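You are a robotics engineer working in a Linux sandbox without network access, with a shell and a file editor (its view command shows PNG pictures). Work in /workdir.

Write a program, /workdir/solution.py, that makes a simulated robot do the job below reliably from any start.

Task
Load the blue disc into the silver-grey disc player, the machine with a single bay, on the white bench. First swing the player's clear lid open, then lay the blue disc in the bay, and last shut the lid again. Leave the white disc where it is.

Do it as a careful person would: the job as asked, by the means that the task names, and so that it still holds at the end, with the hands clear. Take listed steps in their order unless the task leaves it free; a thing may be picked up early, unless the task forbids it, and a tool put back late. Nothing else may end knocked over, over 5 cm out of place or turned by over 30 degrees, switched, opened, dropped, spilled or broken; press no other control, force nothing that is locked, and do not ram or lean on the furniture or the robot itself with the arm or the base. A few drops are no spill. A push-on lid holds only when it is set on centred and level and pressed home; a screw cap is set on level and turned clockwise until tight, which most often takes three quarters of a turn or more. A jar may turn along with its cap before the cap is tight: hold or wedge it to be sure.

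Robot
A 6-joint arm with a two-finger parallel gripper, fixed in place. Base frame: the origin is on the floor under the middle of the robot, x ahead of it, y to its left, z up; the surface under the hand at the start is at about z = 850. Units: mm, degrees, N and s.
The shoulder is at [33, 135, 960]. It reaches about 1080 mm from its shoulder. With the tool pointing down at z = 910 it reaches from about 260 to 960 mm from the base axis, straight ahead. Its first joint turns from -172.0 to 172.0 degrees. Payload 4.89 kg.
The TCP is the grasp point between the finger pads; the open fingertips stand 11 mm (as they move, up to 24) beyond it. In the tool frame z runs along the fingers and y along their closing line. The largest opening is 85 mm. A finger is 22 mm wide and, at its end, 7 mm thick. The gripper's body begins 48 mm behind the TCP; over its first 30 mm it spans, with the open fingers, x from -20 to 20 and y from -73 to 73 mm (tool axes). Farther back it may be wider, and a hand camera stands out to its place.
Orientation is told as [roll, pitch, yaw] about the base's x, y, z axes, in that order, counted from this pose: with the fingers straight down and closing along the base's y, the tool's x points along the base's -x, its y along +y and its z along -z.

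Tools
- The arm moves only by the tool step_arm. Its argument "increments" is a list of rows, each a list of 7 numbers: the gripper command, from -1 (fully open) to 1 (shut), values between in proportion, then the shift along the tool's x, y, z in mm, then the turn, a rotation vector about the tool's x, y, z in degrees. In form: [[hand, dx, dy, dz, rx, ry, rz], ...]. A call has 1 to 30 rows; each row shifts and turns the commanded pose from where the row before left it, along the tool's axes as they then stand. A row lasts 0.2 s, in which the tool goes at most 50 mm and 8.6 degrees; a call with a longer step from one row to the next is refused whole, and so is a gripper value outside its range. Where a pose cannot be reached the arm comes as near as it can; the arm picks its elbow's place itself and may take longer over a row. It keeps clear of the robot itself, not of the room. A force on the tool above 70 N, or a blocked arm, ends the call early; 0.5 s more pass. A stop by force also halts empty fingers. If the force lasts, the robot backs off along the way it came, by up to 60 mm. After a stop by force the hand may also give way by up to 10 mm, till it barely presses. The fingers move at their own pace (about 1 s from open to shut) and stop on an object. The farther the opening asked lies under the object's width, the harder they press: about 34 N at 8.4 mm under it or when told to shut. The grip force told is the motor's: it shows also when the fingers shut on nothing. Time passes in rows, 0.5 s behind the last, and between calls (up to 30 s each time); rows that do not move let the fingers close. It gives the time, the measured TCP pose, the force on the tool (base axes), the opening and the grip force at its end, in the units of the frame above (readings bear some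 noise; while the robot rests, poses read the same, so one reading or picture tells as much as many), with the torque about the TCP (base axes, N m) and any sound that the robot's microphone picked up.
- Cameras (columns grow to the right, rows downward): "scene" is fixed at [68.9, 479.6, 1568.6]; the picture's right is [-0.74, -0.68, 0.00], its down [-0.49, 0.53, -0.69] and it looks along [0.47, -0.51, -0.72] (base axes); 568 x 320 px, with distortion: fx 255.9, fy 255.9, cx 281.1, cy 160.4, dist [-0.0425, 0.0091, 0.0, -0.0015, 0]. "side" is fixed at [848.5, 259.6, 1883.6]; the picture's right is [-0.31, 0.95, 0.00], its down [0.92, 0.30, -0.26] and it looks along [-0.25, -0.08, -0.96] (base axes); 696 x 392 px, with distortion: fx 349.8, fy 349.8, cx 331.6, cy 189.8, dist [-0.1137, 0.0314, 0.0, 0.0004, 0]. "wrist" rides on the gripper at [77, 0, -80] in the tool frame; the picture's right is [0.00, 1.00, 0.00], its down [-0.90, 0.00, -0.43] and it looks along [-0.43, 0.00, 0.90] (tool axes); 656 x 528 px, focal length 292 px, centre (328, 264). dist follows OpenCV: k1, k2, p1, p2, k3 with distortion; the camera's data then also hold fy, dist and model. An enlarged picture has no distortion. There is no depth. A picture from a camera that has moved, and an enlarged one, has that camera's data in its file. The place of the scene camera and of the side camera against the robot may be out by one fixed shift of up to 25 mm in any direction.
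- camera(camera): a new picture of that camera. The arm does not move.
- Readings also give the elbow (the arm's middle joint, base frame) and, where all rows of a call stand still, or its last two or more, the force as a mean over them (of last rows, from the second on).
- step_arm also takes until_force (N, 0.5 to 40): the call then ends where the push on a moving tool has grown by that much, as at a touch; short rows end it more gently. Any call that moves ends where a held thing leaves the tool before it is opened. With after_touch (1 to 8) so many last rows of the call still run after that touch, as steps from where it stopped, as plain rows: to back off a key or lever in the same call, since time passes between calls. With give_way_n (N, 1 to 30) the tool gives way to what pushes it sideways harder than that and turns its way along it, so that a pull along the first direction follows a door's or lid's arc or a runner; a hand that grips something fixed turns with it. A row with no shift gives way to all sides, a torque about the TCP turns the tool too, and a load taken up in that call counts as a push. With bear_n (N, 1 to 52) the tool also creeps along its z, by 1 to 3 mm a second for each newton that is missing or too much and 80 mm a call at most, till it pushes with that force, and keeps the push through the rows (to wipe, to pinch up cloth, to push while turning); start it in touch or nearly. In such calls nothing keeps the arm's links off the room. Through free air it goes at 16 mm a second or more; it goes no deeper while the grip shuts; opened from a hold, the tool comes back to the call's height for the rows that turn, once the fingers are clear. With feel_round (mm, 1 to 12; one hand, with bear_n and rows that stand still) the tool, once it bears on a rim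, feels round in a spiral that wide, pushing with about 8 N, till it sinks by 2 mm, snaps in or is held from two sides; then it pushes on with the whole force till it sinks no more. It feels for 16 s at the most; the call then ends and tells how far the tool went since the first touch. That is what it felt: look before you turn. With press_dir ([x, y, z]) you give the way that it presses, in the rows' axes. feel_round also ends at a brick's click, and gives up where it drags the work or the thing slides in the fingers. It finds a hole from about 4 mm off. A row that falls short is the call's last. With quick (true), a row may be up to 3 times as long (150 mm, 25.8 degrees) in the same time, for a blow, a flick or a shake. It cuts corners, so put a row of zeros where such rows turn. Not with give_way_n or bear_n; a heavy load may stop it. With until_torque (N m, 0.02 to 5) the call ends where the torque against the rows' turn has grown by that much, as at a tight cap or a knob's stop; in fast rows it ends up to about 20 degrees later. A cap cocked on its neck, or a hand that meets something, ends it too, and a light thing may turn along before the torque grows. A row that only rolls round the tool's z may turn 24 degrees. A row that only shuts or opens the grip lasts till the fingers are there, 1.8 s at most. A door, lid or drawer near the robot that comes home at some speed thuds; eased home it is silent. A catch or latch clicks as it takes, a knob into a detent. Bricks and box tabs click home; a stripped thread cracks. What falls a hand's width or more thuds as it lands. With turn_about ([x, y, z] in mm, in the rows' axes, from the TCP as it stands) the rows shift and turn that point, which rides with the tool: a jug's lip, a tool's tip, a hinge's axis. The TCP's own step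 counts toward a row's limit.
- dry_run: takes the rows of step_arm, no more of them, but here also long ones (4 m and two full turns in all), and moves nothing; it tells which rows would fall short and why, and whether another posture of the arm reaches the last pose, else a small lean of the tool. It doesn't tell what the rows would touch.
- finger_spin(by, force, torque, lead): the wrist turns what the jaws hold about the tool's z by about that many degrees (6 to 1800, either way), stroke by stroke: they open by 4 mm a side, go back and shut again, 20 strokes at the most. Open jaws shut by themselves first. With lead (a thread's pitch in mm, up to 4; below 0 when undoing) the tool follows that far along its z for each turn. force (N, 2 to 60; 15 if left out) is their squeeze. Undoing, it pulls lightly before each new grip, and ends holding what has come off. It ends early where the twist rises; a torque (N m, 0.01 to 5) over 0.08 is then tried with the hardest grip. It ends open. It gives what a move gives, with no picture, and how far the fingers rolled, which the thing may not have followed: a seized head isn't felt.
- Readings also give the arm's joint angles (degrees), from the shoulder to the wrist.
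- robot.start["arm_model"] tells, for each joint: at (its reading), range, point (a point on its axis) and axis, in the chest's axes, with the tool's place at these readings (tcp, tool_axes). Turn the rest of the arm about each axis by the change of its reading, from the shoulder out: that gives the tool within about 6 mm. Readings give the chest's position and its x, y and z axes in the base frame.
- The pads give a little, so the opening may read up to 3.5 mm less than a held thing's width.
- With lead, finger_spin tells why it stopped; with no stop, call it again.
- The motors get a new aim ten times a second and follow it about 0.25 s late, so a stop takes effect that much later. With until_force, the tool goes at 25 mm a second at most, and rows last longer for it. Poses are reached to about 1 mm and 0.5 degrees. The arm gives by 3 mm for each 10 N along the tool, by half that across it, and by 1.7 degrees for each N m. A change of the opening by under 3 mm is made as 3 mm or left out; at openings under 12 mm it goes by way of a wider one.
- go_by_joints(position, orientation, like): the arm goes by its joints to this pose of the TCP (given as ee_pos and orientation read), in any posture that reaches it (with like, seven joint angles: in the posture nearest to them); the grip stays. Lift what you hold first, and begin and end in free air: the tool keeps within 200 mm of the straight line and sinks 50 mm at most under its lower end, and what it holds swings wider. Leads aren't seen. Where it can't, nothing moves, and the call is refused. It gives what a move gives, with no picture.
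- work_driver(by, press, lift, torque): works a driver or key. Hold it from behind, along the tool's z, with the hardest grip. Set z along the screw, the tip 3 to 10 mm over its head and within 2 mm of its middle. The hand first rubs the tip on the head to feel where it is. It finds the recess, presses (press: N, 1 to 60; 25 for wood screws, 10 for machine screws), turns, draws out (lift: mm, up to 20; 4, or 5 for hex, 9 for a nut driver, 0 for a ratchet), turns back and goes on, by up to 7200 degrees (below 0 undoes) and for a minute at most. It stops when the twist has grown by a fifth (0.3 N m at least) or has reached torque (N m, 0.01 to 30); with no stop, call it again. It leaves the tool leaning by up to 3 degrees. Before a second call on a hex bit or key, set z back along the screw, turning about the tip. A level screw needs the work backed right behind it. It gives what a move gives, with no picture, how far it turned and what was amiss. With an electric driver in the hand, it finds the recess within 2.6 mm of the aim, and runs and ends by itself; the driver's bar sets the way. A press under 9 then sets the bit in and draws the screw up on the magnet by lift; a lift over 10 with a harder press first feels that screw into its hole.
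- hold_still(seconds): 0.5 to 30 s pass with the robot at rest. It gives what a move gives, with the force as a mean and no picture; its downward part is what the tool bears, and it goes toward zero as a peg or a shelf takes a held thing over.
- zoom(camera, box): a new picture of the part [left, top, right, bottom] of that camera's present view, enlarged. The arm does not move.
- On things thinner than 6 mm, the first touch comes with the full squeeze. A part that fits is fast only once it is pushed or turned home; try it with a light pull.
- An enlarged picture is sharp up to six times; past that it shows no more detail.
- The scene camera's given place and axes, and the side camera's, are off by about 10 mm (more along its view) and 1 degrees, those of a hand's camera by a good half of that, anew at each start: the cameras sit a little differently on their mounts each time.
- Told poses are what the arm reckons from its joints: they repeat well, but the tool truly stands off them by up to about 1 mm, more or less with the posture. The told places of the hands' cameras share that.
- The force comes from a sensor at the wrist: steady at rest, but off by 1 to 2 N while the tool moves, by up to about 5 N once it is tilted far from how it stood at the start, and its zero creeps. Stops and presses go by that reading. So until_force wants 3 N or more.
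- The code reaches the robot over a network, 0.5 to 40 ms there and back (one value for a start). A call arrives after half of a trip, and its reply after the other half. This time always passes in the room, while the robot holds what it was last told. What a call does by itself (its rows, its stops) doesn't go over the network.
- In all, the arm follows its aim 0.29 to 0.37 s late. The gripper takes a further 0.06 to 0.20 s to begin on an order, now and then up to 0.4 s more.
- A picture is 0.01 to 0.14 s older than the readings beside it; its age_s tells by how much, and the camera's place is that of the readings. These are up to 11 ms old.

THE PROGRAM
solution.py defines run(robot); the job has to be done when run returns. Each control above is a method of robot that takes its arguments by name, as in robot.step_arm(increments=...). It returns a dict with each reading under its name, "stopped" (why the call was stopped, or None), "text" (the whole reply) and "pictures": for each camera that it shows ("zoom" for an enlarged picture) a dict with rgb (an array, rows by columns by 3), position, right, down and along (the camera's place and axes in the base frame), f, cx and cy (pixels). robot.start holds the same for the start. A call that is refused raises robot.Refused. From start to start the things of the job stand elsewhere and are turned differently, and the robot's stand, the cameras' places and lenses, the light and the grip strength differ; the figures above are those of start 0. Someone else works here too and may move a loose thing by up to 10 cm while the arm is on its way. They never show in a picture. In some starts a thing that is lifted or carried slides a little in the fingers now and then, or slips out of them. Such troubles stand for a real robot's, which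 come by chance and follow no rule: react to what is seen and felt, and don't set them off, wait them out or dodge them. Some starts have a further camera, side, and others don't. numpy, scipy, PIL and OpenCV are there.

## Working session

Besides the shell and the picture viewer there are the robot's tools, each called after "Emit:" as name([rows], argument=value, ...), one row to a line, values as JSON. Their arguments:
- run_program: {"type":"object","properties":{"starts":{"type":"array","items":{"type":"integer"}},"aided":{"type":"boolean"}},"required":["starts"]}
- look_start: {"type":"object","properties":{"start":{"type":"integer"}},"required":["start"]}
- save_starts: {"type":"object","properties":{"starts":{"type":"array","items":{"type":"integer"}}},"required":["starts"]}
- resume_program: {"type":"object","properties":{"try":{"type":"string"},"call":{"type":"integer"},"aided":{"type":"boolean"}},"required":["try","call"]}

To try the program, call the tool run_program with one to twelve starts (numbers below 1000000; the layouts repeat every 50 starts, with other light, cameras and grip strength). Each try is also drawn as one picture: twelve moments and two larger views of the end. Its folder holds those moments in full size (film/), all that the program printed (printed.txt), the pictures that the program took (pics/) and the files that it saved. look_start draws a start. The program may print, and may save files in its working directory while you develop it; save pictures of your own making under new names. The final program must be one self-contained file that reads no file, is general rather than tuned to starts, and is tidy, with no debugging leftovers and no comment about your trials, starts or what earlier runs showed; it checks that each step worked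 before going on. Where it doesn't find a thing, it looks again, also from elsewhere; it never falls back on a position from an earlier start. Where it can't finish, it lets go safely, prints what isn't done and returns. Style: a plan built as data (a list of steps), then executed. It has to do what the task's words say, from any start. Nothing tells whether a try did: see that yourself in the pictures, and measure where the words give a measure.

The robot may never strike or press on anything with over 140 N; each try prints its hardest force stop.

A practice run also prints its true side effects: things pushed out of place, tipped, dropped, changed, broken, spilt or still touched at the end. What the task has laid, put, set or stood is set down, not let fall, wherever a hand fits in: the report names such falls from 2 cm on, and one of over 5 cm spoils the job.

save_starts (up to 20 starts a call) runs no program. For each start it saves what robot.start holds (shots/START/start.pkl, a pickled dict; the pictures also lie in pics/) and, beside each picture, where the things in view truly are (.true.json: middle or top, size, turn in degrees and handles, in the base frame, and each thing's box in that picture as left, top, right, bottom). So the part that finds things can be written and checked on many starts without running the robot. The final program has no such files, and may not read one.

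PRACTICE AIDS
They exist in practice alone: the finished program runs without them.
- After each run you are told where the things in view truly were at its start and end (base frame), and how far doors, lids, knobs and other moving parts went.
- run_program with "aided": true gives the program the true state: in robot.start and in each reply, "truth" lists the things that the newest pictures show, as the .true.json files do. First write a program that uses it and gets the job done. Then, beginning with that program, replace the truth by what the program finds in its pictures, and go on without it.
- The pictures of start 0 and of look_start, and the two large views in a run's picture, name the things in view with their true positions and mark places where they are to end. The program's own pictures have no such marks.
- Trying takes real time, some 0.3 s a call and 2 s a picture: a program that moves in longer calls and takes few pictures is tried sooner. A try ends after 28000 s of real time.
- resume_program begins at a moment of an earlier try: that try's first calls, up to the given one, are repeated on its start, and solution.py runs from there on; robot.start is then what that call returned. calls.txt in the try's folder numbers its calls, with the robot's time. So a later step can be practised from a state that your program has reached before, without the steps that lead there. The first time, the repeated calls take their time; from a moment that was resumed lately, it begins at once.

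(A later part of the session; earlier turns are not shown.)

```bash
cd /workdir && cat src/d_job.py
```

```text
# ---------------------------------------------------------------- the job

# Camera stations for a search, as (bearing, distance from the base axis, height, lean).
LOOKOUTS = [(10, 400, 1380, 22), (-25, 400, 1380, 15), (10, 330, 1380, 0), (45, 400, 1380, 15),
            (-10, 480, 1300, 30)]
# Views of the disc that true up the camera, as (turn of the hand, height, shift to the left).
CALIBRATION_VIEWS = [(0, 300, 0), (90, 280, 0), (90, 160, 0), (0, 160, 90), (0, 160, -90),
                     (-90, 160, 0), (-90, 280, 0)]
# Stretch of the edge, to the right of the robot, where the arm can take the disc with a level hand.
PINCH_STRETCH = (330.0, 620.0)
EDGE_MARGIN = 16.0
PINCH_HEADING = 22.0
PINCH_DEPTH = 30.0
# The disc goes in over the bay's front right corner, where the hand has the most room.
LAY_HEADING = 47.0
CARRY_PITCH = 28.0
CLEARANCE = 14.0
SEAT_HEIGHT = 9.0


class Job:
    def __init__(self, robot):
        self.hand = Hand(robot)
        self.mount = np.zeros(6)
        self.player = self.edge = self.disc = None
        self.lid_angle = None
        self.depth = None
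        self.disc_was_held = False

    # ---- looking

    def look(self, place, forward, lean, opening=WIDE):
        axes = upright(forward, lean)
        pose = within_reach(place - axes @ CAMERA_AT, axes, at_height(place, BENCH_Z))
        self.hand.move(pose, opening=opening)
        return self.hand.picture(self.mount)

    def look_round(self):
        for towards, distance, height, lean in LOOKOUTS:
            yield self.look(at_height(distance * bearing(towards), height), bearing(towards), lean)

    def look_at_player(self):
        """Measure the player and its lid from close by, and return the view."""
        for shift in (0, -40, 40, 0):
            station = self.player.world([10 + shift, -180, 272])
            view = self.look(station, self.player.back, 22)
            seen = find_player(view, self.player)
            if seen is not None:
                moved = np.linalg.norm(seen.world([0, 0, 272]) - self.player.world([0, 0, 272]))
                self.player = seen
                self.lid_angle = find_lid_angle(view, seen)
                if moved < 25 and self.lid_angle is not None:
                    return view
        raise Setback("the player and its lid can't be made out")

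    def spot_disc(self, view):
        disc = find_disc(view)
        if disc is None and self.disc_was_held:
            return find_flipped_disc(view, self.player)
        return disc

    def look_at_disc(self):
        """Measure the disc from close by, searching for it if it isn't where it was last."""
        def deep_in_player(disc):
            return not disc.on_bench and self.player.local(disc.centre)[1] > -50

        def close_view():
            if deep_in_player(self.disc):
                return self.look_at_player()
            station = self.disc.centre - 40 * self.player.back + 240 * UP
            return self.look(station, self.player.back, 2, opening=0 if self.disc.on_bench else WIDE)

        def wide_views():
            for u in (0, 200, -150):
                yield self.look(self.player.world([u, -340, 380]), self.player.back, 4)
            yield self.look_at_player()
            yield from self.look_round()

        for _ in range(4):
            seen = self.spot_disc(close_view())
            if seen is None:
                seen = next(filter(None, map(self.spot_disc, wide_views())), None)
                if seen is None:
                    break
            elif deep_in_player(seen) == deep_in_player(self.disc):
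                self.disc = seen
                return
            self.disc = seen
        raise Setback("the blue disc isn't to be seen")

    def confirm_disc(self):
        """Check from where the hand is that the disc still lies where it was measured."""
        fit = fit_flat_disc(self.hand.picture(self.mount), self.disc)
        if fit.quality < 0.25 or np.linalg.norm(fit.values[:2] - self.disc.centre[:2]) > 5:
            raise Setback("the disc is no longer where it was")

    # ---- states

    def disc_at_bay(self):
        """Whether the disc lies in the bay or across its walls."""
        u, v, height = self.player.local(self.disc.centre)
        return inside(BAY, u, v, DISC_RADIUS - 4) and 0 < height < 35 and self.disc.tilt < 35

    def disc_leans_on_player(self):
        _, v, height = self.player.local(self.disc.centre)
        return BODY[2] - DISC_RADIUS < v < BODY[2] and height < 2 and self.disc.top @ self.player.back < 0

    def disc_seated(self):
        offset = self.player.local(self.disc.centre) - SEAT_HEIGHT * UP
        return np.linalg.norm(offset) < 5 and self.disc.tilt < 3

    def holding_disc(self):
        return self.depth is not None and 0.5 < self.hand.gap < 4

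    # ---- steps

    def find_things(self):
        self.player = self.disc = None
        for view in self.look_round():
            self.player = self.player or find_player(view)
            self.disc = self.disc or find_disc(view, slack=0.1)
            if self.player and self.disc:
                return
        raise Setback("the %s isn't to be seen" % ("blue disc" if self.player else "player"))

    def true_up_camera(self):
        outward = unit(level(self.disc.centre))
        sightings = []
        for spin, height, aside in CALIBRATION_VIEWS:
            place = self.disc.centre + height * UP + aside * np.cross(UP, outward)
            axes = upright(turn(UP, spin) @ outward)
            self.hand.move(within_reach(place, axes, self.disc.centre), opening=WIDE)
            view = self.hand.picture(self.mount)
            seen = find_disc(view, slack=0.1)
            if seen is not None:
                sightings.append((view, fit_flat_disc(view, flat_disc(seen.centre))))
        if len(sightings) < len(CALIBRATION_VIEWS) - 1:
            raise Setback("the disc went out of sight")
        mount, misfit_left = fit_mount(sightings)
        if misfit_left > 0.8:
            raise Setback("the views of the disc don't agree")
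        self.mount = mount

    def find_edge(self):
        self.look_at_player()
        start = Frame(at_height(self.player.world([50, BODY[2] - 30, 0]), BENCH_Z), self.player.yaw)
        for inset in (140, 60, 220):
            view = self.look(start.world([0, -inset, 400]), start.back, -16)
            self.edge = find_bench_edge(view, start)
            if self.edge is not None:
                return
        raise Setback("the bench's front edge isn't to be seen")

    def swing_lid(self, angles):
        """Take the lid by the sides of its tab and lead it round the hinge through `angles`."""
        def at_tab(angle, short=0.0, above=0.0):
            axes = upright(self.player.back, 50 - 0.08 * angle)
            tip = self.player.world(on_lid(angle, 0, TAB_RADIUS)) + above * UP
            return tip - axes[:, 2] * (fingertip(TAB_WIDTH) + short), axes

        hand = self.hand
        hand.move(at_tab(angles[0], 60, 20), at_tab(angles[0], 30), opening=TAB_WIDTH + 20)
        hand.move(at_tab(angles[0]), step=8, until_force=6)
        hand.grip(TAB_WIDTH - 5)
        if not TAB_WIDTH - 3 < hand.gap < TAB_WIDTH + 4:
            raise Setback("the fingers missed the lid's tab")
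        hand.travel([at_tab(angle) for angle in angles[1:]], until_force=15)
        hand.grip(TAB_WIDTH + 20)
        hand.move(hand.shifted(-70 * hand.aim[1][:, 2]))
        self.look_at_player()

    def open_lid(self):
        self.look_at_player()
        if self.lid_angle < 88:
            self.swing_lid(np.r_[np.arange(self.lid_angle, LID_OPEN - 2, 4), LID_OPEN])
        if self.lid_angle < 88:
            raise Setback("the lid isn't open")

    def slide_disc(self, spot, shift):
        """Press on the disc at `spot` with the shut fingertips and slide it along by `shift`."""
        hand = self.hand
        place, axes = within_reach(spot + UP * fingertip(0), upright(self.player.back), spot)
        hand.move((place + 12 * UP, axes), opening=0)
        if not hand.touch(-20 * UP):
            raise Setback("the fingers didn't meet the disc")
        self.confirm_disc()
        hand.move(hand.shifted(-3.3 * UP), hand.shifted(shift - 3.3 * UP), step=6)
        hand.move(hand.shifted(25 * UP))
        self.disc = flat_disc(self.disc.centre + shift, self.disc.normal)

    def draw_disc_down(self):
        """Hook a corner of the fingertips into the hole of a leaning disc and lead it down flat."""
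        hand, tilt = self.hand, self.disc.tilt
        axes = upright(self.player.back, min(tilt - 55, 0)) @ turn(UP, 45)
        place = self.disc.centre - axes @ [*FINGER_CORNER, fingertip(0)]
        hand.move((place + 90 * UP - 20 * self.player.back, axes), (place + 6 * UP, axes),
                  opening=0, step=30)
        if hand.touch(-16 * UP):
            sink = leaning(self.player, 0, min(tilt, 30)).centre - leaning(self.player, 0, tilt).centre
            off_deck = 1.25 * sink - 10 * self.player.back - 2.5 * UP
            path = [-1.5 * UP, off_deck, off_deck - 6 * self.player.back - 12 * UP]
            hand.travel([hand.shifted(offset) for offset in path], step=3, until_force=12)
        hand.move(hand.shifted(70 * UP - 20 * self.player.back))

    def bring_disc_to_edge(self):
        edge = self.edge
        robot_u, player_u = edge.local([0, 0, 0])[0], edge.local(self.player.origin)[0]
        low = np.clip(player_u - 50, *(robot_u + np.array(PINCH_STRETCH)))
        high = np.clip(player_u + 190, *(robot_u + np.array(PINCH_STRETCH)))
        for _ in range(10):
            self.look_at_disc()
            if self.disc_at_bay():
                return
            if not self.disc.on_bench:
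                if not self.disc_leans_on_player():
                    raise Setback("the disc lies where the fingers can't get at it")
                self.draw_disc_down()
                continue
            u, v, _ = edge.local(self.disc.centre)
            if not low - 20 < u < high + 20:
                shift = (np.clip(u, low, high) - u) * edge.right
            elif abs(v - EDGE_MARGIN) > 6:
                shift = (EDGE_MARGIN - v) * edge.back
            else:
                return
            self.slide_disc(self.disc.centre + 25 * edge.back, shift)
        raise Setback("the disc doesn't follow the fingers")

    def pick_up_disc(self):
        """Take the disc by its faces where it overhangs, and turn it over if its label is down."""
        if self.disc_at_bay():
            return
        hand, heading = self.hand, self.edge.heading(PINCH_HEADING)
        inset = self.edge.local(self.disc.centre)[1]
        depth = min(PINCH_DEPTH, DISC_RADIUS - (inset + 10) / np.cos(np.radians(PINCH_HEADING)))
        grasp = self.disc.centre - heading * (DISC_RADIUS - depth + fingertip(0)) - 0.3 * UP
        rolls = (0, 90, 180) if self.disc.flipped else (0,)

        def near_grasp(ahead, above, pitch, roll):
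            return grasp + ahead * heading + above * UP, sideways(heading, pitch) @ turn(UP, roll)

        hand.move(near_grasp(-30, 190, 80, 0), near_grasp(-55, 100, 30, 0), opening=25)
        self.confirm_disc()
        hand.move(*(near_grasp(-55, 100, 30, roll) for roll in rolls), near_grasp(-55, 0, 0, rolls[-1]))
        hand.move(near_grasp(0, 0, 0, rolls[-1]), step=8, until_force=5)
        hand.grip(0)
        self.depth, self.disc_was_held = depth, True
        if not self.holding_disc():
            raise Setback("the fingers shut on nothing")
        if self.disc.flipped:
            hand.move(near_grasp(0, CLEARANCE, 0, 180),
                      *(near_grasp(60, 95, 15, roll) for roll in rolls[::-1]), step=30)
            self.disc = flat_disc(self.disc.centre)

    def holding(self, far_rim, heading, pitch=CARRY_PITCH):
        """The tool pose that puts the far rim of the held disc at this point."""
        axes = sideways(heading, pitch)
        return far_rim - axes[:, 2] * (2 * DISC_RADIUS - self.depth + fingertip(0)), axes

    def before_player(self):
        """Where the held disc's far rim is over the free bench just ahead of the player."""
        return at_height(self.player.world([-20, BODY[2] - 42, 0]), BENCH_Z + CLEARANCE)

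    def lay_down(self, far_rim, heading):
        """Set the far rim down, loosen, lower the near rim on the lower finger and slip it out."""
        def resting(tilt, pitch, opening, drawn):
            near_rim = far_rim - 2 * DISC_RADIUS * sideways(heading, tilt)[:, 2]
            axes = sideways(heading, pitch)
            return near_rim + axes @ [0, opening / 2, self.depth - drawn - fingertip(opening)], axes

        hand = self.hand
        hand.travel([self.holding(far_rim, heading)], step=5, until_force=4)
        if hand.aim[0][2] > self.holding(far_rim, heading)[0][2] + 8 or not self.holding_disc():
            raise Setback("the disc didn't come down where it should")
        hand.move(resting(CARRY_PITCH, CARRY_PITCH, 13, 0), opening=15)
        hand.grip(15)
        hand.move(resting(24, 40, 15, 4), step=5, swing=3, until_force=5)
        hand.move(resting(24, 40, 20, 4), opening=22)
        hand.move(resting(19, 45, 22, 10), resting(13, 50, 22, 12), step=3, swing=3, until_force=5)
        hand.move(hand.shifted(-22 * hand.aim[1][:, 2] - 2 * heading), step=3)
        hand.move(hand.shifted(-50 * hand.aim[1][:, 2]), step=20)
        self.depth = None

    def lay_disc_in_bay(self):
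        if self.disc_at_bay():
            return
        hand, heading = self.hand, self.player.heading(LAY_HEADING)
        picked = self.edge.heading(PINCH_HEADING)
        start = self.disc.centre + DISC_RADIUS * picked + CLEARANCE * UP
        goal = self.player.origin + 57 * heading + UP
        over_wall = DECK_Z + WALL_HEIGHT + CLEARANCE
        hand.move(self.holding(start, picked, 3), self.holding(start, picked),
                  self.holding(self.before_player(), heading), step=30, swing=6)
        self.disc = flat_disc(self.before_player() - 53 * heading)
        hand.move(self.holding(at_height(self.before_player(), over_wall), heading),
                  self.holding(at_height(goal, over_wall), heading),
                  self.holding(goal + 12 * UP, heading), step=30)
        self.lay_down(goal, heading)
        self.disc = Disc(self.player.world([0, 0, SEAT_HEIGHT]), UP)

    def seat_disc(self):
        """Slide the disc, with a finger on each side of its hole, till it drops onto the spindle.

        A disc that lies far across a wall is held level on that wall and eased in by short strokes.
        """
        hand, axes = self.hand, upright(self.player.back)
        for _ in range(12):
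            self.look_at_disc()
            if self.disc_seated():
                return
            if not self.disc_at_bay():
                raise Setback("the disc isn't in the bay")
            spot, stroke = self.disc.centre, level(self.player.origin - self.disc.centre)
            if np.linalg.norm(stroke) > 50:
                u, v, _ = np.abs(self.player.local(spot))
                on_wall = self.player.origin - stroke / max(u / (BAY[1] + 2), v / (BAY[3] + 2))
                stroke = 16 * unit(stroke)
                spot = at_height(on_wall - stroke / 2, DECK_Z + WALL_HEIGHT)
            else:
                stroke -= UP * max(stroke @ self.disc.top, 0)
            over_spot = spot + UP * (fingertip(24) + 13)
            hand.move(within_reach(over_spot + 60 * UP, axes, spot), (over_spot, axes),
                      opening=24, step=30)
            if hand.touch(-20 * UP):
                hand.move(hand.shifted(-1.5 * UP), hand.shifted(stroke - 1.5 * UP), step=2)
            hand.move(hand.shifted(50 * UP))
        raise Setback("the disc doesn't settle on the spindle")

    def shut_lid(self):
        self.look_at_player()
        for home in (-1.0, -1.6):
            self.hand.sounds = ""
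            self.swing_lid(np.r_[np.arange(self.lid_angle, 3, -4), min(self.lid_angle, 1.5), home])
            if "click" in self.hand.sounds:
                break
        if self.lid_angle > 0:
            raise Setback("the lid isn't shut")

    def check_result(self):
        self.look_at_disc()
        if not self.disc_seated():
            raise Setback("the disc isn't on the spindle")

    def let_go(self):
        """Leave the hand empty and in free air, with a held disc set down on the bench."""
        hand = self.hand
        if self.holding_disc():
            heading, spot = self.player.heading(LAY_HEADING), self.before_player()
            over_wall = DECK_Z + WALL_HEIGHT + CLEARANCE
            hand.travel([hand.shifted(40 * UP), self.holding(at_height(spot, over_wall), heading),
                         self.holding(spot, heading)], step=30)
            try:
                self.lay_down(at_height(spot, BENCH_Z + 1), heading)
            except Setback:
                hand.grip(22)
        elif TAB_WIDTH - 8 < hand.gap < TAB_WIDTH + 8:
            hand.grip(TAB_WIDTH + 20)
        self.depth = None
        hand.withdraw()


# ---------------------------------------------------------------- the plan

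Step = namedtuple("Step", "name action tries take_up_at")

PLAN = [
    Step("find the player and the blue disc", Job.find_things, 2, Job.find_things),
    Step("true up the hand camera", Job.true_up_camera, 4, Job.find_things),
    Step("find the bench's edge", Job.find_edge, 3, Job.find_things),
    Step("open the lid", Job.open_lid, 4, Job.open_lid),
    Step("slide the disc over the edge", Job.bring_disc_to_edge, 6, Job.open_lid),
    Step("pick up the disc", Job.pick_up_disc, 5, Job.bring_disc_to_edge),
    Step("lay the disc in the bay", Job.lay_disc_in_bay, 6, Job.open_lid),
    Step("seat the disc on the spindle", Job.seat_disc, 4, Job.open_lid),
    Step("shut the lid", Job.shut_lid, 4, Job.shut_lid),
    Step("check that the disc is in place", Job.check_result, 2, Job.open_lid),
]


def run(robot):
    job = Job(robot)
    actions = [step.action for step in PLAN]
    setbacks = Counter()
    index = 0
    while index < len(PLAN):
        step = PLAN[index]
        try:
            step.action(job)
            index += 1
        except (Setback, robot.Refused) as reason:
            print(f"Could not {step.name}: {reason}")
            job.let_go()
            setbacks[step.name] += 1
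            if setbacks[step.name] >= step.tries:
                print("Not done: " + "; ".join(s.name for s in PLAN[index:]))
                return
            index = actions.index(step.take_up_at)
    print("The blue disc is in the player and the lid is shut.")
```

Emit:
run_program(starts=[70,71,72,73,74,75,76,77,78,79,80,82])

```text
start 70: the program ran to its end; ended at 158 s after 104 calls; force stops 0; side effects: none; picture: runs/028_start70/film.png
truly, at the start (base frame, mm): player lid middle [835.0, 199.0, 936.0], turned to -0.0 degrees (shut 0.0, open 100.0); master disc middle [707.0, -143.0, 851.0], turned -52.0 degrees; player bay top [838.0, 202.0, 910.0], turned -45.0 degrees; copier power switch middle [392.0, 459.0, 931.0], slid to 0.0 (shut 0.0, open 14.0); disc master lid middle [502.0, 535.0, 951.0], turned to -0.0 degrees (shut 0.0, open 100.0); copier start button middle [555.0, 301.0, 928.0], slid to -0.0 (shut 0.0, open 3.0); disc copy lid middle [633.0, 403.0, 951.0], turned to -0.0 degrees (shut 0.0, open 100.0); disc copier middle [541.0, 442.0, 898.0], turned -45.0 degrees; blank disc middle [399.0, 188.0, 851.0], turned -45.0 degrees; desk fan vanes middle [221.0, 741.0, 1115.0], turned to 0.0 degrees (shut 0.0, open 180.0)
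truly, at the end (base frame, mm): player lid middle [835.0, 199.0, 936.0], turned to -0.0 degrees (shut 0.0, open 100.0); master disc middle [838.0, 202.0, 919.0], turned -28.0 degrees; player bay top [838.0, 202.0, 910.0], turned -45.0 degrees; player skip button middle [752.0, 116.0, 913.0], slid to -0.0 (shut 0.0, open 3.0); player stop button middle [787.0, 80.0, 913.0], slid to -0.0 (shut 0.0, open 3.0); player play button middle [716.0, 151.0, 913.0], slid to -0.0 (shut 0.0, open 3.0); disc player middle [852.0, 145.0, 891.0], turned -45.0 degrees; player power switch middle [943.0, 104.0, 916.0], slid to 0.0 (shut 0.0, open 14.0); player mains cord middle [981.0, 250.0, 876.0]; copier start button middle [555.0, 301.0, 928.0], slid to -0.0 (shut 0.0, open 3.0); disc copy lid middle [633.0, 403.0, 951.0], turned to -0.0 degrees (shut 0.0, open 100.0); player mains plug middle [1068.0, 255.0, 905.0], turned -45.0 degrees
truly, parts that move: player lid turns from 0 (shut) to 100 (open) degrees: -0 at the start, -0 to 96.3 on the way, -0 at the end; copier power switch slides from 0 (shut) to 14 (open) mm: 0 at the start, 0 to 0 on the way, 0 at the end; disc master lid turns from 0 (shut) to 100 (open) degrees: -0 at the start, -0 to -0 on the way, -0 at the end; copier start button slides from 0 (shut) to 3 (open) mm: -0 at the start, -0 to -0 on the way, -0 at the end; disc copy lid turns from 0 (shut) to 100 (open) degrees: -0 at the start, -0 to -0 on the way, -0 at the end; desk fan vanes turns from 0 (shut) to 180 (open) degrees: 0 at the start, 0 to 0 on the way, 0 at the end; player stop button slides from 0 (shut) to 3 (open) mm: -0 at the start, -0 to -0 on the way, -0 at the end; player skip button slides from 0 (shut) to 3 (open) mm: -0 at the start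, -0 to -0 on the way, -0 at the end
The blue disc is in the player and the lid is shut.

start 71: the program ran to its end; ended at 139 s after 88 calls; force stops 0; side effects: none; picture: runs/028_start71/film.png
truly, at the start (base frame, mm): player lid middle [800.0, 234.0, 936.0], turned to -0.0 degrees (shut 0.0, open 100.0); master disc middle [558.0, -50.0, 851.0], turned -127.0 degrees; player bay top [803.0, 237.0, 910.0], turned -45.0 degrees; copier power switch middle [357.0, 494.0, 931.0], slid to 0.0 (shut 0.0, open 14.0); copier start button middle [520.0, 336.0, 928.0], slid to -0.0 (shut 0.0, open 3.0); blank disc middle [364.0, 223.0, 851.0], turned -45.0 degrees
truly, at the end (base frame, mm): player lid middle [800.0, 234.0, 936.0], turned to -0.0 degrees (shut 0.0, open 100.0); master disc middle [802.0, 237.0, 919.0], turned -100.0 degrees; player bay top [803.0, 237.0, 910.0], turned -45.0 degrees; player skip button middle [716.0, 151.0, 913.0], slid to -0.0 (shut 0.0, open 3.0); player stop button middle [752.0, 115.0, 913.0], slid to -0.0 (shut 0.0, open 3.0); player play button middle [681.0, 186.0, 913.0], slid to -0.0 (shut 0.0, open 3.0); disc player middle [817.0, 180.0, 891.0], turned -45.0 degrees; player power switch middle [907.0, 139.0, 916.0], slid to 0.0 (shut 0.0, open 14.0); player mains cord middle [946.0, 285.0, 876.0]; copier start button middle [520.0, 336.0, 928.0], slid to -0.0 (shut 0.0, open 3.0); disc copy lid middle [598.0, 438.0, 951.0], turned to -0.0 degrees (shut 0.0, open 100.0); player mains plug middle [1033.0, 290.0, 905.0], turned -45.0 degrees
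truly, parts that move: player lid turns from 0 (shut) to 100 (open) degrees: -0 at the start, -0 to 97.2 on the way, -0 at the end; copier power switch slides from 0 (shut) to 14 (open) mm: 0 at the start, 0 to 0 on the way, 0 at the end; copier start button slides from 0 (shut) to 3 (open) mm: -0 at the start, -0 to -0 on the way, -0 at the end; player skip button slides from 0 (shut) to 3 (open) mm: -0 at the start, -0 to -0 on the way, -0 at the end; player stop button slides from 0 (shut) to 3 (open) mm: -0 at the start, -0 to -0 on the way, -0 at the end; player play button slides from 0 (shut) to 3 (open) mm: -0 at the start, -0 to -0 on the way, -0 at the end; store bench second drawer slides from 0 (shut) to 360 (open) mm: 0 at the start, 0 to 0 on the way, 0 at the end; player power switch slides from 0 (shut) to 14 (open) mm: 0 at the start, 0 to 0 on the way, 0 at the end
The blue disc is in the player and the lid is shut.

start 72: the program ran to its end; ended at 166 s after 115 calls; force stops 0; side effects: none; picture: runs/028_start72/film.png
truly, at the start (base frame, mm): player lid middle [764.0, 269.0, 936.0], turned to -0.0 degrees (shut 0.0, open 100.0); master disc middle [503.0, 118.0, 851.0], turned -168.0 degrees; player bay top [767.0, 273.0, 910.0], turned -45.0 degrees
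truly, at the end (base frame, mm): player lid middle [764.0, 270.0, 936.0], turned to -0.0 degrees (shut 0.0, open 100.0); master disc middle [768.0, 273.0, 919.0], turned -144.0 degrees; player bay top [767.0, 273.0, 910.0], turned -45.0 degrees; player skip button middle [681.0, 186.0, 913.0], slid to -0.0 (shut 0.0, open 3.0); player stop button middle [716.0, 151.0, 913.0], slid to -0.0 (shut 0.0, open 3.0); player play button middle [646.0, 222.0, 913.0], slid to -0.0 (shut 0.0, open 3.0); disc player middle [781.0, 216.0, 891.0], turned -45.0 degrees; player power switch middle [872.0, 175.0, 916.0], slid to 0.0 (shut 0.0, open 14.0); player mains cord middle [910.0, 321.0, 876.0]; copier start button middle [484.0, 371.0, 928.0], slid to -0.0 (shut 0.0, open 3.0); disc copy lid middle [562.0, 474.0, 951.0], turned to -0.0 degrees (shut 0.0, open 100.0); player mains plug middle [997.0, 326.0, 905.0], turned -45.0 degrees
truly, parts that move: player lid turns from 0 (shut) to 100 (open) degrees: -0 at the start, -0 to 95.4 on the way, -0 at the end; player play button slides from 0 (shut) to 3 (open) mm: -0 at the start, -0 to -0 on the way, -0 at the end; player skip button slides from 0 (shut) to 3 (open) mm: -0 at the start, -0 to -0 on the way, -0 at the end; player stop button slides from 0 (shut) to 3 (open) mm: -0 at the start, -0 to -0 on the way, -0 at the end; copier start button slides from 0 (shut) to 3 (open) mm: -0 at the start, -0 to -0 on the way, -0 at the end; disc copy lid turns from 0 (shut) to 100 (open) degrees: -0 at the start, -0 to -0 on the way, -0 at the end; store bench second drawer slides from 0 (shut) to 360 (open) mm: 0 at the start, 0 to 0 on the way, 0 at the end; player power switch slides from 0 (shut) to 14 (open) mm: 0 at the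 start, 0 to 0 on the way, 0 at the end
The blue disc is in the player and the lid is shut.

start 73: the program ran to its end; ended at 144 s after 97 calls; force stops 0; side effects: none; picture: runs/028_start73/film.png
truly, at the start (base frame, mm): player lid middle [835.0, 199.0, 936.0], turned to -0.0 degrees (shut 0.0, open 100.0); master disc middle [641.0, -82.0, 851.0], turned -167.0 degrees; player bay top [838.0, 202.0, 910.0], turned -45.0 degrees
truly, at the end (base frame, mm): player lid middle [835.0, 199.0, 936.0], turned to -0.0 degrees (shut 0.0, open 100.0); master disc middle [838.0, 201.0, 919.0], turned -145.0 degrees; player bay top [838.0, 202.0, 910.0], turned -45.0 degrees; player skip button middle [752.0, 116.0, 913.0], slid to -0.0 (shut 0.0, open 3.0); player stop button middle [787.0, 80.0, 913.0], slid to -0.0 (shut 0.0, open 3.0); player play button middle [716.0, 151.0, 913.0], slid to -0.0 (shut 0.0, open 3.0); disc player middle [852.0, 145.0, 891.0], turned -45.0 degrees; player power switch middle [943.0, 104.0, 916.0], slid to 0.0 (shut 0.0, open 14.0); player mains cord middle [981.0, 250.0, 876.0]; copier start button middle [555.0, 301.0, 928.0], slid to -0.0 (shut 0.0, open 3.0); disc copy lid middle [633.0, 403.0, 951.0], turned to -0.0 degrees (shut 0.0, open 100.0); player mains plug middle [1068.0, 255.0, 905.0], turned -45.0 degrees
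truly, parts that move: player lid turns from 0 (shut) to 100 (open) degrees: -0 at the start, -0 to 97.2 on the way, -0 at the end; player stop button slides from 0 (shut) to 3 (open) mm: -0 at the start, -0 to -0 on the way, -0 at the end; player skip button slides from 0 (shut) to 3 (open) mm: -0 at the start, -0 to -0 on the way, -0 at the end; player play button slides from 0 (shut) to 3 (open) mm: -0 at the start, -0 to -0 on the way, -0 at the end; player power switch slides from 0 (shut) to 14 (open) mm: 0 at the start, 0 to 0 on the way, 0 at the end; copier start button slides from 0 (shut) to 3 (open) mm: -0 at the start, -0 to -0 on the way, -0 at the end; store bench second drawer slides from 0 (shut) to 360 (open) mm: 0 at the start, 0 to 0 on the way, 0 at the end; disc copy lid turns from 0 (shut) to 100 (open) degrees: -0 at the start, -0 to -0 on the way, -0 at the end
The blue disc is in the player and the lid is shut.

start 74: the program ran to its end; ended at 151 s after 97 calls; force stops 0; side effects: none; picture: runs/028_start74/film.png
truly, at the start (base frame, mm): player lid middle [835.0, 270.0, 936.0], turned to -0.0 degrees (shut 0.0, open 100.0); master disc middle [631.0, 60.0, 851.0], turned 179.0 degrees; player bay top [838.0, 273.0, 910.0], turned -45.0 degrees
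truly, at the end (base frame, mm): player lid middle [835.0, 270.0, 936.0], turned to -0.0 degrees (shut 0.0, open 100.0); master disc middle [838.0, 273.0, 919.0], turned -156.0 degrees; player bay top [838.0, 273.0, 910.0], turned -45.0 degrees; player skip button middle [752.0, 186.0, 913.0], slid to -0.0 (shut 0.0, open 3.0); player stop button middle [787.0, 151.0, 913.0], slid to -0.0 (shut 0.0, open 3.0); player play button middle [716.0, 222.0, 913.0], slid to -0.0 (shut 0.0, open 3.0); disc player middle [852.0, 216.0, 891.0], turned -45.0 degrees; player power switch middle [943.0, 175.0, 916.0], slid to 0.0 (shut 0.0, open 14.0); player mains cord middle [981.0, 321.0, 876.0]; copier start button middle [555.0, 371.0, 928.0], slid to -0.0 (shut 0.0, open 3.0); disc copy lid middle [633.0, 474.0, 951.0], turned to -0.0 degrees (shut 0.0, open 100.0); player mains plug middle [1068.0, 326.0, 905.0], turned -45.0 degrees
truly, parts that move: player lid turns from 0 (shut) to 100 (open) degrees: -0 at the start, -0 to 94.3 on the way, -0 at the end; player skip button slides from 0 (shut) to 3 (open) mm: -0 at the start, -0 to -0 on the way, -0 at the end; player play button slides from 0 (shut) to 3 (open) mm: -0 at the start, -0 to -0 on the way, -0 at the end; player stop button slides from 0 (shut) to 3 (open) mm: -0 at the start, -0 to -0 on the way, -0 at the end; copier start button slides from 0 (shut) to 3 (open) mm: -0 at the start, -0 to -0 on the way, -0 at the end; store bench second drawer slides from 0 (shut) to 360 (open) mm: 0 at the start, 0 to 0 on the way, 0 at the end; player power switch slides from 0 (shut) to 14 (open) mm: 0 at the start, 0 to 0 on the way, 0 at the end; disc copy lid turns from 0 (shut) to 100 (open) degrees: -0 at the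 start, -0 to -0 on the way, -0 at the end
The blue disc is in the player and the lid is shut.

start 75: the program ran to its end; ended at 159 s after 106 calls; force stops 0; side effects: none; picture: runs/028_start75/film.png
truly, at the start (base frame, mm): player lid middle [835.0, 270.0, 936.0], turned to -0.0 degrees (shut 0.0, open 100.0); master disc middle [523.0, 173.0, 851.0], turned -164.0 degrees; player bay top [838.0, 273.0, 910.0], turned -45.0 degrees
truly, at the end (base frame, mm): player lid middle [835.0, 269.0, 936.0], turned to -0.0 degrees (shut 0.0, open 100.0); master disc middle [838.0, 272.0, 919.0], turned -141.0 degrees; player bay top [838.0, 273.0, 910.0], turned -45.0 degrees; player skip button middle [752.0, 186.0, 913.0], slid to -0.0 (shut 0.0, open 3.0); player stop button middle [787.0, 151.0, 913.0], slid to -0.0 (shut 0.0, open 3.0); player play button middle [716.0, 222.0, 913.0], slid to -0.0 (shut 0.0, open 3.0); disc player middle [852.0, 216.0, 891.0], turned -45.0 degrees; player power switch middle [943.0, 175.0, 916.0], slid to 0.0 (shut 0.0, open 14.0); player mains cord middle [981.0, 321.0, 876.0]; copier start button middle [555.0, 371.0, 928.0], slid to -0.0 (shut 0.0, open 3.0); disc copy lid middle [633.0, 474.0, 951.0], turned to -0.0 degrees (shut 0.0, open 100.0); player mains plug middle [1068.0, 326.0, 905.0], turned -45.0 degrees
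truly, parts that move: player lid turns from 0 (shut) to 100 (open) degrees: -0 at the start, -0 to 97.2 on the way, -0 at the end; copier start button slides from 0 (shut) to 3 (open) mm: -0 at the start, -0 to -0 on the way, -0 at the end; player play button slides from 0 (shut) to 3 (open) mm: -0 at the start, -0 to -0 on the way, -0 at the end; player skip button slides from 0 (shut) to 3 (open) mm: -0 at the start, -0 to -0 on the way, -0 at the end; player stop button slides from 0 (shut) to 3 (open) mm: -0 at the start, -0 to -0 on the way, -0 at the end; disc copy lid turns from 0 (shut) to 100 (open) degrees: -0 at the start, -0 to -0 on the way, -0 at the end; store bench second drawer slides from 0 (shut) to 360 (open) mm: 0 at the start, 0 to 0 on the way, 0 at the end; copier power switch slides from 0 (shut) to 14 (open) mm: 0 at the start, 0 to 0 on the way, 0 at the end
The blue disc is in the player and the lid is shut.

start 76: the program ran to its end; ended at 151 s after 97 calls; force stops 0; side effects: none; picture: runs/028_start76/film.png
truly, at the start (base frame, mm): player lid middle [800.0, 234.0, 936.0], turned to -0.0 degrees (shut 0.0, open 100.0); master disc middle [733.0, -59.0, 851.0], turned -144.0 degrees; player bay top [803.0, 237.0, 910.0], turned -45.0 degrees
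truly, at the end (base frame, mm): player lid middle [800.0, 234.0, 936.0], turned to -0.0 degrees (shut 0.0, open 100.0); master disc middle [803.0, 236.0, 919.0], turned -118.0 degrees; player bay top [803.0, 237.0, 910.0], turned -45.0 degrees; player skip button middle [716.0, 151.0, 913.0], slid to -0.0 (shut 0.0, open 3.0); player stop button middle [752.0, 115.0, 913.0], slid to -0.0 (shut 0.0, open 3.0); player play button middle [681.0, 186.0, 913.0], slid to -0.0 (shut 0.0, open 3.0); disc player middle [817.0, 180.0, 891.0], turned -45.0 degrees; player power switch middle [907.0, 139.0, 916.0], slid to 0.0 (shut 0.0, open 14.0); player mains cord middle [946.0, 285.0, 876.0]; copier start button middle [520.0, 336.0, 928.0], slid to -0.0 (shut 0.0, open 3.0); disc copy lid middle [598.0, 438.0, 951.0], turned to -0.0 degrees (shut 0.0, open 100.0); player mains plug middle [1033.0, 290.0, 905.0], turned -45.0 degrees
truly, parts that move: player lid turns from 0 (shut) to 100 (open) degrees: -0 at the start, -0 to 95.6 on the way, -0 at the end; player stop button slides from 0 (shut) to 3 (open) mm: -0 at the start, -0 to -0 on the way, -0 at the end; player skip button slides from 0 (shut) to 3 (open) mm: -0 at the start, -0 to -0 on the way, -0 at the end; player play button slides from 0 (shut) to 3 (open) mm: -0 at the start, -0 to -0 on the way, -0 at the end; player power switch slides from 0 (shut) to 14 (open) mm: 0 at the start, 0 to 0 on the way, 0 at the end; store bench second drawer slides from 0 (shut) to 360 (open) mm: 0 at the start, 0 to 0 on the way, 0 at the end; store bench third drawer slides from 0 (shut) to 360 (open) mm: 0 at the start, 0 to 0 on the way, 0 at the end; copier start button slides from 0 (shut) to 3 (open) mm: -0 at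 the start, -0 to -0 on the way, -0 at the end
The blue disc is in the player and the lid is shut.

start 77: the program ran to its end; ended at 156 s after 97 calls; force stops 0; side effects: none; picture: runs/028_start77/film.png
truly, at the start (base frame, mm): player lid middle [870.0, 234.0, 936.0], turned to -0.0 degrees (shut 0.0, open 100.0); master disc middle [717.0, 23.0, 851.0], turned 81.0 degrees; player bay top [873.0, 237.0, 910.0], turned -45.0 degrees
truly, at the end (base frame, mm): player lid middle [870.0, 234.0, 936.0], turned to -0.0 degrees (shut 0.0, open 100.0); master disc middle [874.0, 238.0, 919.0], turned 104.0 degrees; player bay top [873.0, 237.0, 910.0], turned -45.0 degrees; player skip button middle [787.0, 151.0, 913.0], slid to -0.0 (shut 0.0, open 3.0); player stop button middle [822.0, 116.0, 913.0], slid to -0.0 (shut 0.0, open 3.0); player play button middle [752.0, 186.0, 913.0], slid to -0.0 (shut 0.0, open 3.0); disc player middle [888.0, 181.0, 891.0], turned -45.0 degrees; player power switch middle [978.0, 140.0, 916.0], slid to 0.0 (shut 0.0, open 14.0); player mains cord middle [1016.0, 286.0, 876.0]; copier start button middle [590.0, 336.0, 928.0], slid to -0.0 (shut 0.0, open 3.0); disc copy lid middle [669.0, 438.0, 951.0], turned to -0.0 degrees (shut 0.0, open 100.0); player mains plug middle [1103.0, 291.0, 905.0], turned -45.0 degrees
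truly, parts that move: player lid turns from 0 (shut) to 100 (open) degrees: -0 at the start, -0 to 97.9 on the way, -0 at the end; player stop button slides from 0 (shut) to 3 (open) mm: -0 at the start, -0 to -0 on the way, -0 at the end; player skip button slides from 0 (shut) to 3 (open) mm: -0 at the start, -0 to -0 on the way, -0 at the end; player play button slides from 0 (shut) to 3 (open) mm: -0 at the start, -0 to -0 on the way, -0 at the end; player power switch slides from 0 (shut) to 14 (open) mm: 0 at the start, 0 to 0 on the way, 0 at the end; copier start button slides from 0 (shut) to 3 (open) mm: -0 at the start, -0 to -0 on the way, -0 at the end; store bench second drawer slides from 0 (shut) to 360 (open) mm: 0 at the start, 0 to 0 on the way, 0 at the end; disc copy lid turns from 0 (shut) to 100 (open) degrees: -0 at the start, -0 to -0 on the way, -0 at the end
The blue disc is in the player and the lid is shut.

start 78: the program ran to its end; ended at 148 s after 97 calls; force stops 0; side effects: none; picture: runs/028_start78/film.png
truly, at the start (base frame, mm): player lid middle [835.0, 270.0, 936.0], turned to -0.0 degrees (shut 0.0, open 100.0); master disc middle [641.0, 108.0, 851.0], turned 164.0 degrees; player bay top [838.0, 273.0, 910.0], turned -45.0 degrees
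truly, at the end (base frame, mm): player lid middle [835.0, 269.0, 936.0], turned to -0.0 degrees (shut 0.0, open 100.0); master disc middle [838.0, 273.0, 919.0], turned -170.0 degrees; player bay top [838.0, 273.0, 910.0], turned -45.0 degrees; player skip button middle [752.0, 186.0, 913.0], slid to -0.0 (shut 0.0, open 3.0); player stop button middle [787.0, 151.0, 913.0], slid to -0.0 (shut 0.0, open 3.0); player play button middle [716.0, 222.0, 913.0], slid to -0.0 (shut 0.0, open 3.0); disc player middle [852.0, 216.0, 891.0], turned -45.0 degrees; player power switch middle [943.0, 175.0, 916.0], slid to -0.0 (shut 0.0, open 14.0); player mains cord middle [981.0, 321.0, 876.0]; copier start button middle [555.0, 371.0, 928.0], slid to -0.0 (shut 0.0, open 3.0); disc copy lid middle [633.0, 474.0, 951.0], turned to -0.0 degrees (shut 0.0, open 100.0); player mains plug middle [1068.0, 326.0, 905.0], turned -45.0 degrees
truly, parts that move: player lid turns from 0 (shut) to 100 (open) degrees: -0 at the start, -0 to 96.4 on the way, -0 at the end; player skip button slides from 0 (shut) to 3 (open) mm: -0 at the start, -0 to -0 on the way, -0 at the end; player play button slides from 0 (shut) to 3 (open) mm: -0 at the start, -0 to -0 on the way, -0 at the end; player stop button slides from 0 (shut) to 3 (open) mm: -0 at the start, -0 to -0 on the way, -0 at the end; copier start button slides from 0 (shut) to 3 (open) mm: -0 at the start, -0 to -0 on the way, -0 at the end; disc copy lid turns from 0 (shut) to 100 (open) degrees: -0 at the start, -0 to -0 on the way, -0 at the end; store bench second drawer slides from 0 (shut) to 360 (open) mm: 0 at the start, 0 to 0 on the way, 0 at the end; player power switch slides from 0 (shut) to 14 (open) mm: 0 at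 the start, 0 to 0 on the way, -0 at the end
The blue disc is in the player and the lid is shut.

start 79: the program ran to its end; ended at 162 s after 112 calls; force stops 0; side effects: none; picture: runs/028_start79/film.png
truly, at the start (base frame, mm): player lid middle [729.0, 234.0, 936.0], turned to -0.0 degrees (shut 0.0, open 100.0); master disc middle [403.0, 81.0, 851.0], turned 136.0 degrees; player bay top [732.0, 237.0, 910.0], turned -45.0 degrees; player play button middle [610.0, 186.0, 913.0], slid to -0.0 (shut 0.0, open 3.0); copier start button middle [449.0, 336.0, 928.0], slid to -0.0 (shut 0.0, open 3.0); player skip button middle [646.0, 151.0, 913.0], slid to -0.0 (shut 0.0, open 3.0); player stop button middle [681.0, 116.0, 913.0], slid to -0.0 (shut 0.0, open 3.0); disc copy lid middle [527.0, 438.0, 951.0], turned to -0.0 degrees (shut 0.0, open 100.0); blank disc middle [293.0, 223.0, 851.0], turned -45.0 degrees
truly, at the end (base frame, mm): player lid middle [729.0, 234.0, 936.0], turned to -0.0 degrees (shut 0.0, open 100.0); master disc middle [733.0, 237.0, 919.0], turned 160.0 degrees; player bay top [732.0, 237.0, 910.0], turned -45.0 degrees; player skip button middle [646.0, 151.0, 913.0], slid to -0.0 (shut 0.0, open 3.0); player stop button middle [681.0, 116.0, 913.0], slid to -0.0 (shut 0.0, open 3.0); player play button middle [610.0, 186.0, 913.0], slid to -0.0 (shut 0.0, open 3.0); disc player middle [746.0, 181.0, 891.0], turned -45.0 degrees; player power switch middle [837.0, 140.0, 916.0], slid to 0.0 (shut 0.0, open 14.0); player mains cord middle [875.0, 286.0, 876.0]; copier start button middle [449.0, 336.0, 928.0], slid to -0.0 (shut 0.0, open 3.0); disc copy lid middle [527.0, 438.0, 951.0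], turned to -0.0 degrees (shut 0.0, open 100.0); player mains plug middle [962.0, 291.0, 905.0], turned -45.0 degrees
truly, parts that move: player lid turns from 0 (shut) to 100 (open) degrees: -0 at the start, -0 to 95.8 on the way, -0 at the end; player play button slides from 0 (shut) to 3 (open) mm: -0 at the start, -0 to -0 on the way, -0 at the end; copier start button slides from 0 (shut) to 3 (open) mm: -0 at the start, -0 to -0 on the way, -0 at the end; player skip button slides from 0 (shut) to 3 (open) mm: -0 at the start, -0 to -0 on the way, -0 at the end; player stop button slides from 0 (shut) to 3 (open) mm: -0 at the start, -0 to -0 on the way, -0 at the end; disc copy lid turns from 0 (shut) to 100 (open) degrees: -0 at the start, -0 to -0 on the way, -0 at the end; store bench second drawer slides from 0 (shut) to 360 (open) mm: 0 at the start, 0 to 0 on the way, 0 at the end; player power switch slides from 0 (shut) to 14 (open) mm: 0 at the start, 0 to 0 on the way, 0 at the end
The blue disc is in the player and the lid is shut.

start 80: the program ran to its end; ended at 169 s after 113 calls; force stops 0; side effects: none; picture: runs/028_start80/film.png
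truly, at the start (base frame, mm): player lid middle [835.0, 199.0, 936.0], turned to -0.0 degrees (shut 0.0, open 100.0); master disc middle [731.0, -174.0, 851.0], turned -118.0 degrees; player bay top [838.0, 202.0, 910.0], turned -45.0 degrees
truly, at the end (base frame, mm): player lid middle [835.0, 199.0, 936.0], turned to -0.0 degrees (shut 0.0, open 100.0); master disc middle [838.0, 201.0, 919.0], turned -92.0 degrees; player bay top [838.0, 202.0, 910.0], turned -45.0 degrees; player skip button middle [752.0, 116.0, 913.0], slid to -0.0 (shut 0.0, open 3.0); player stop button middle [787.0, 80.0, 913.0], slid to -0.0 (shut 0.0, open 3.0); player play button middle [716.0, 151.0, 913.0], slid to -0.0 (shut 0.0, open 3.0); disc player middle [852.0, 145.0, 891.0], turned -45.0 degrees; player power switch middle [943.0, 104.0, 916.0], slid to 0.0 (shut 0.0, open 14.0); player mains cord middle [981.0, 250.0, 876.0]; copier start button middle [555.0, 301.0, 928.0], slid to -0.0 (shut 0.0, open 3.0); disc copy lid middle [633.0, 403.0, 951.0], turned to -0.0 degrees (shut 0.0, open 100.0); player mains plug middle [1068.0, 255.0, 905.0], turned -45.0 degrees
truly, parts that move: player lid turns from 0 (shut) to 100 (open) degrees: -0 at the start, -0 to 96.1 on the way, -0 at the end; player stop button slides from 0 (shut) to 3 (open) mm: -0 at the start, -0 to -0 on the way, -0 at the end; player skip button slides from 0 (shut) to 3 (open) mm: -0 at the start, -0 to -0 on the way, -0 at the end; player play button slides from 0 (shut) to 3 (open) mm: -0 at the start, -0 to -0 on the way, -0 at the end; player power switch slides from 0 (shut) to 14 (open) mm: 0 at the start, 0 to 0 on the way, 0 at the end; store bench second drawer slides from 0 (shut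) to 360 (open) mm: 0 at the start, 0 to 0 on the way, 0 at the end; store bench third drawer slides from 0 (shut) to 360 (open) mm: 0 at the start, 0 to 0 on the way, 0 at the end; copier start button slides from 0 (shut) to 3 (open) mm: -0 at the start, -0 to -0 on the way, -0 at the end
The blue disc is in the player and the lid is shut.

start 82: the program ran to its end; ended at 170 s after 115 calls; force stops 0; side effects: none; picture: runs/028_start82/film.png
truly, at the start (base frame, mm): player lid middle [870.0, 234.0, 936.0], turned to -0.0 degrees (shut 0.0, open 100.0); master disc middle [842.0, -171.0, 851.0], turned -142.0 degrees; player bay top [873.0, 237.0, 910.0], turned -45.0 degrees
truly, at the end (base frame, mm): player lid middle [870.0, 234.0, 936.0], turned to -0.0 degrees (shut 0.0, open 100.0); master disc middle [874.0, 238.0, 919.0], turned -119.0 degrees; player bay top [873.0, 237.0, 910.0], turned -45.0 degrees; player skip button middle [787.0, 151.0, 913.0], slid to -0.0 (shut 0.0, open 3.0); player stop button middle [822.0, 116.0, 913.0], slid to -0.0 (shut 0.0, open 3.0); player play button middle [752.0, 186.0, 913.0], slid to -0.0 (shut 0.0, open 3.0); disc player middle [887.0, 181.0, 891.0], turned -45.0 degrees; player power switch middle [978.0, 140.0, 916.0], slid to 0.0 (shut 0.0, open 14.0); player mains cord middle [1016.0, 286.0, 876.0]; copier start button middle [590.0, 336.0, 928.0], slid to -0.0 (shut 0.0, open 3.0); disc copy lid middle [669.0, 438.0, 951.0], turned to -0.0 degrees (shut 0.0, open 100.0); player mains plug middle [1103.0, 291.0, 905.0], turned -45.0 degrees
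truly, parts that move: player lid turns from 0 (shut) to 100 (open) degrees: -0 at the start, -0 to 95.8 on the way, -0 at the end; player stop button slides from 0 (shut) to 3 (open) mm: -0 at the start, -0 to -0 on the way, -0 at the end; player skip button slides from 0 (shut) to 3 (open) mm: -0 at the start, -0 to -0 on the way, -0 at the end; player play button slides from 0 (shut) to 3 (open) mm: -0 at the start, -0 to -0 on the way, -0 at the end; player power switch slides from 0 (shut) to 14 (open) mm: 0 at the start, 0 to 0 on the way, 0 at the end; store bench third drawer slides from 0 (shut) to 360 (open) mm: 0 at the start, 0 to 0 on the way, 0 at the end; store bench second drawer slides from 0 (shut) to 360 (open) mm: 0 at the start, 0 to 0 on the way, 0 at the end; copier start button slides from 0 (shut) to 3 (open) mm: -0 at the start, -0 to -0 on the way, -0 at the end
The blue disc is in the player and the lid is shut.
```

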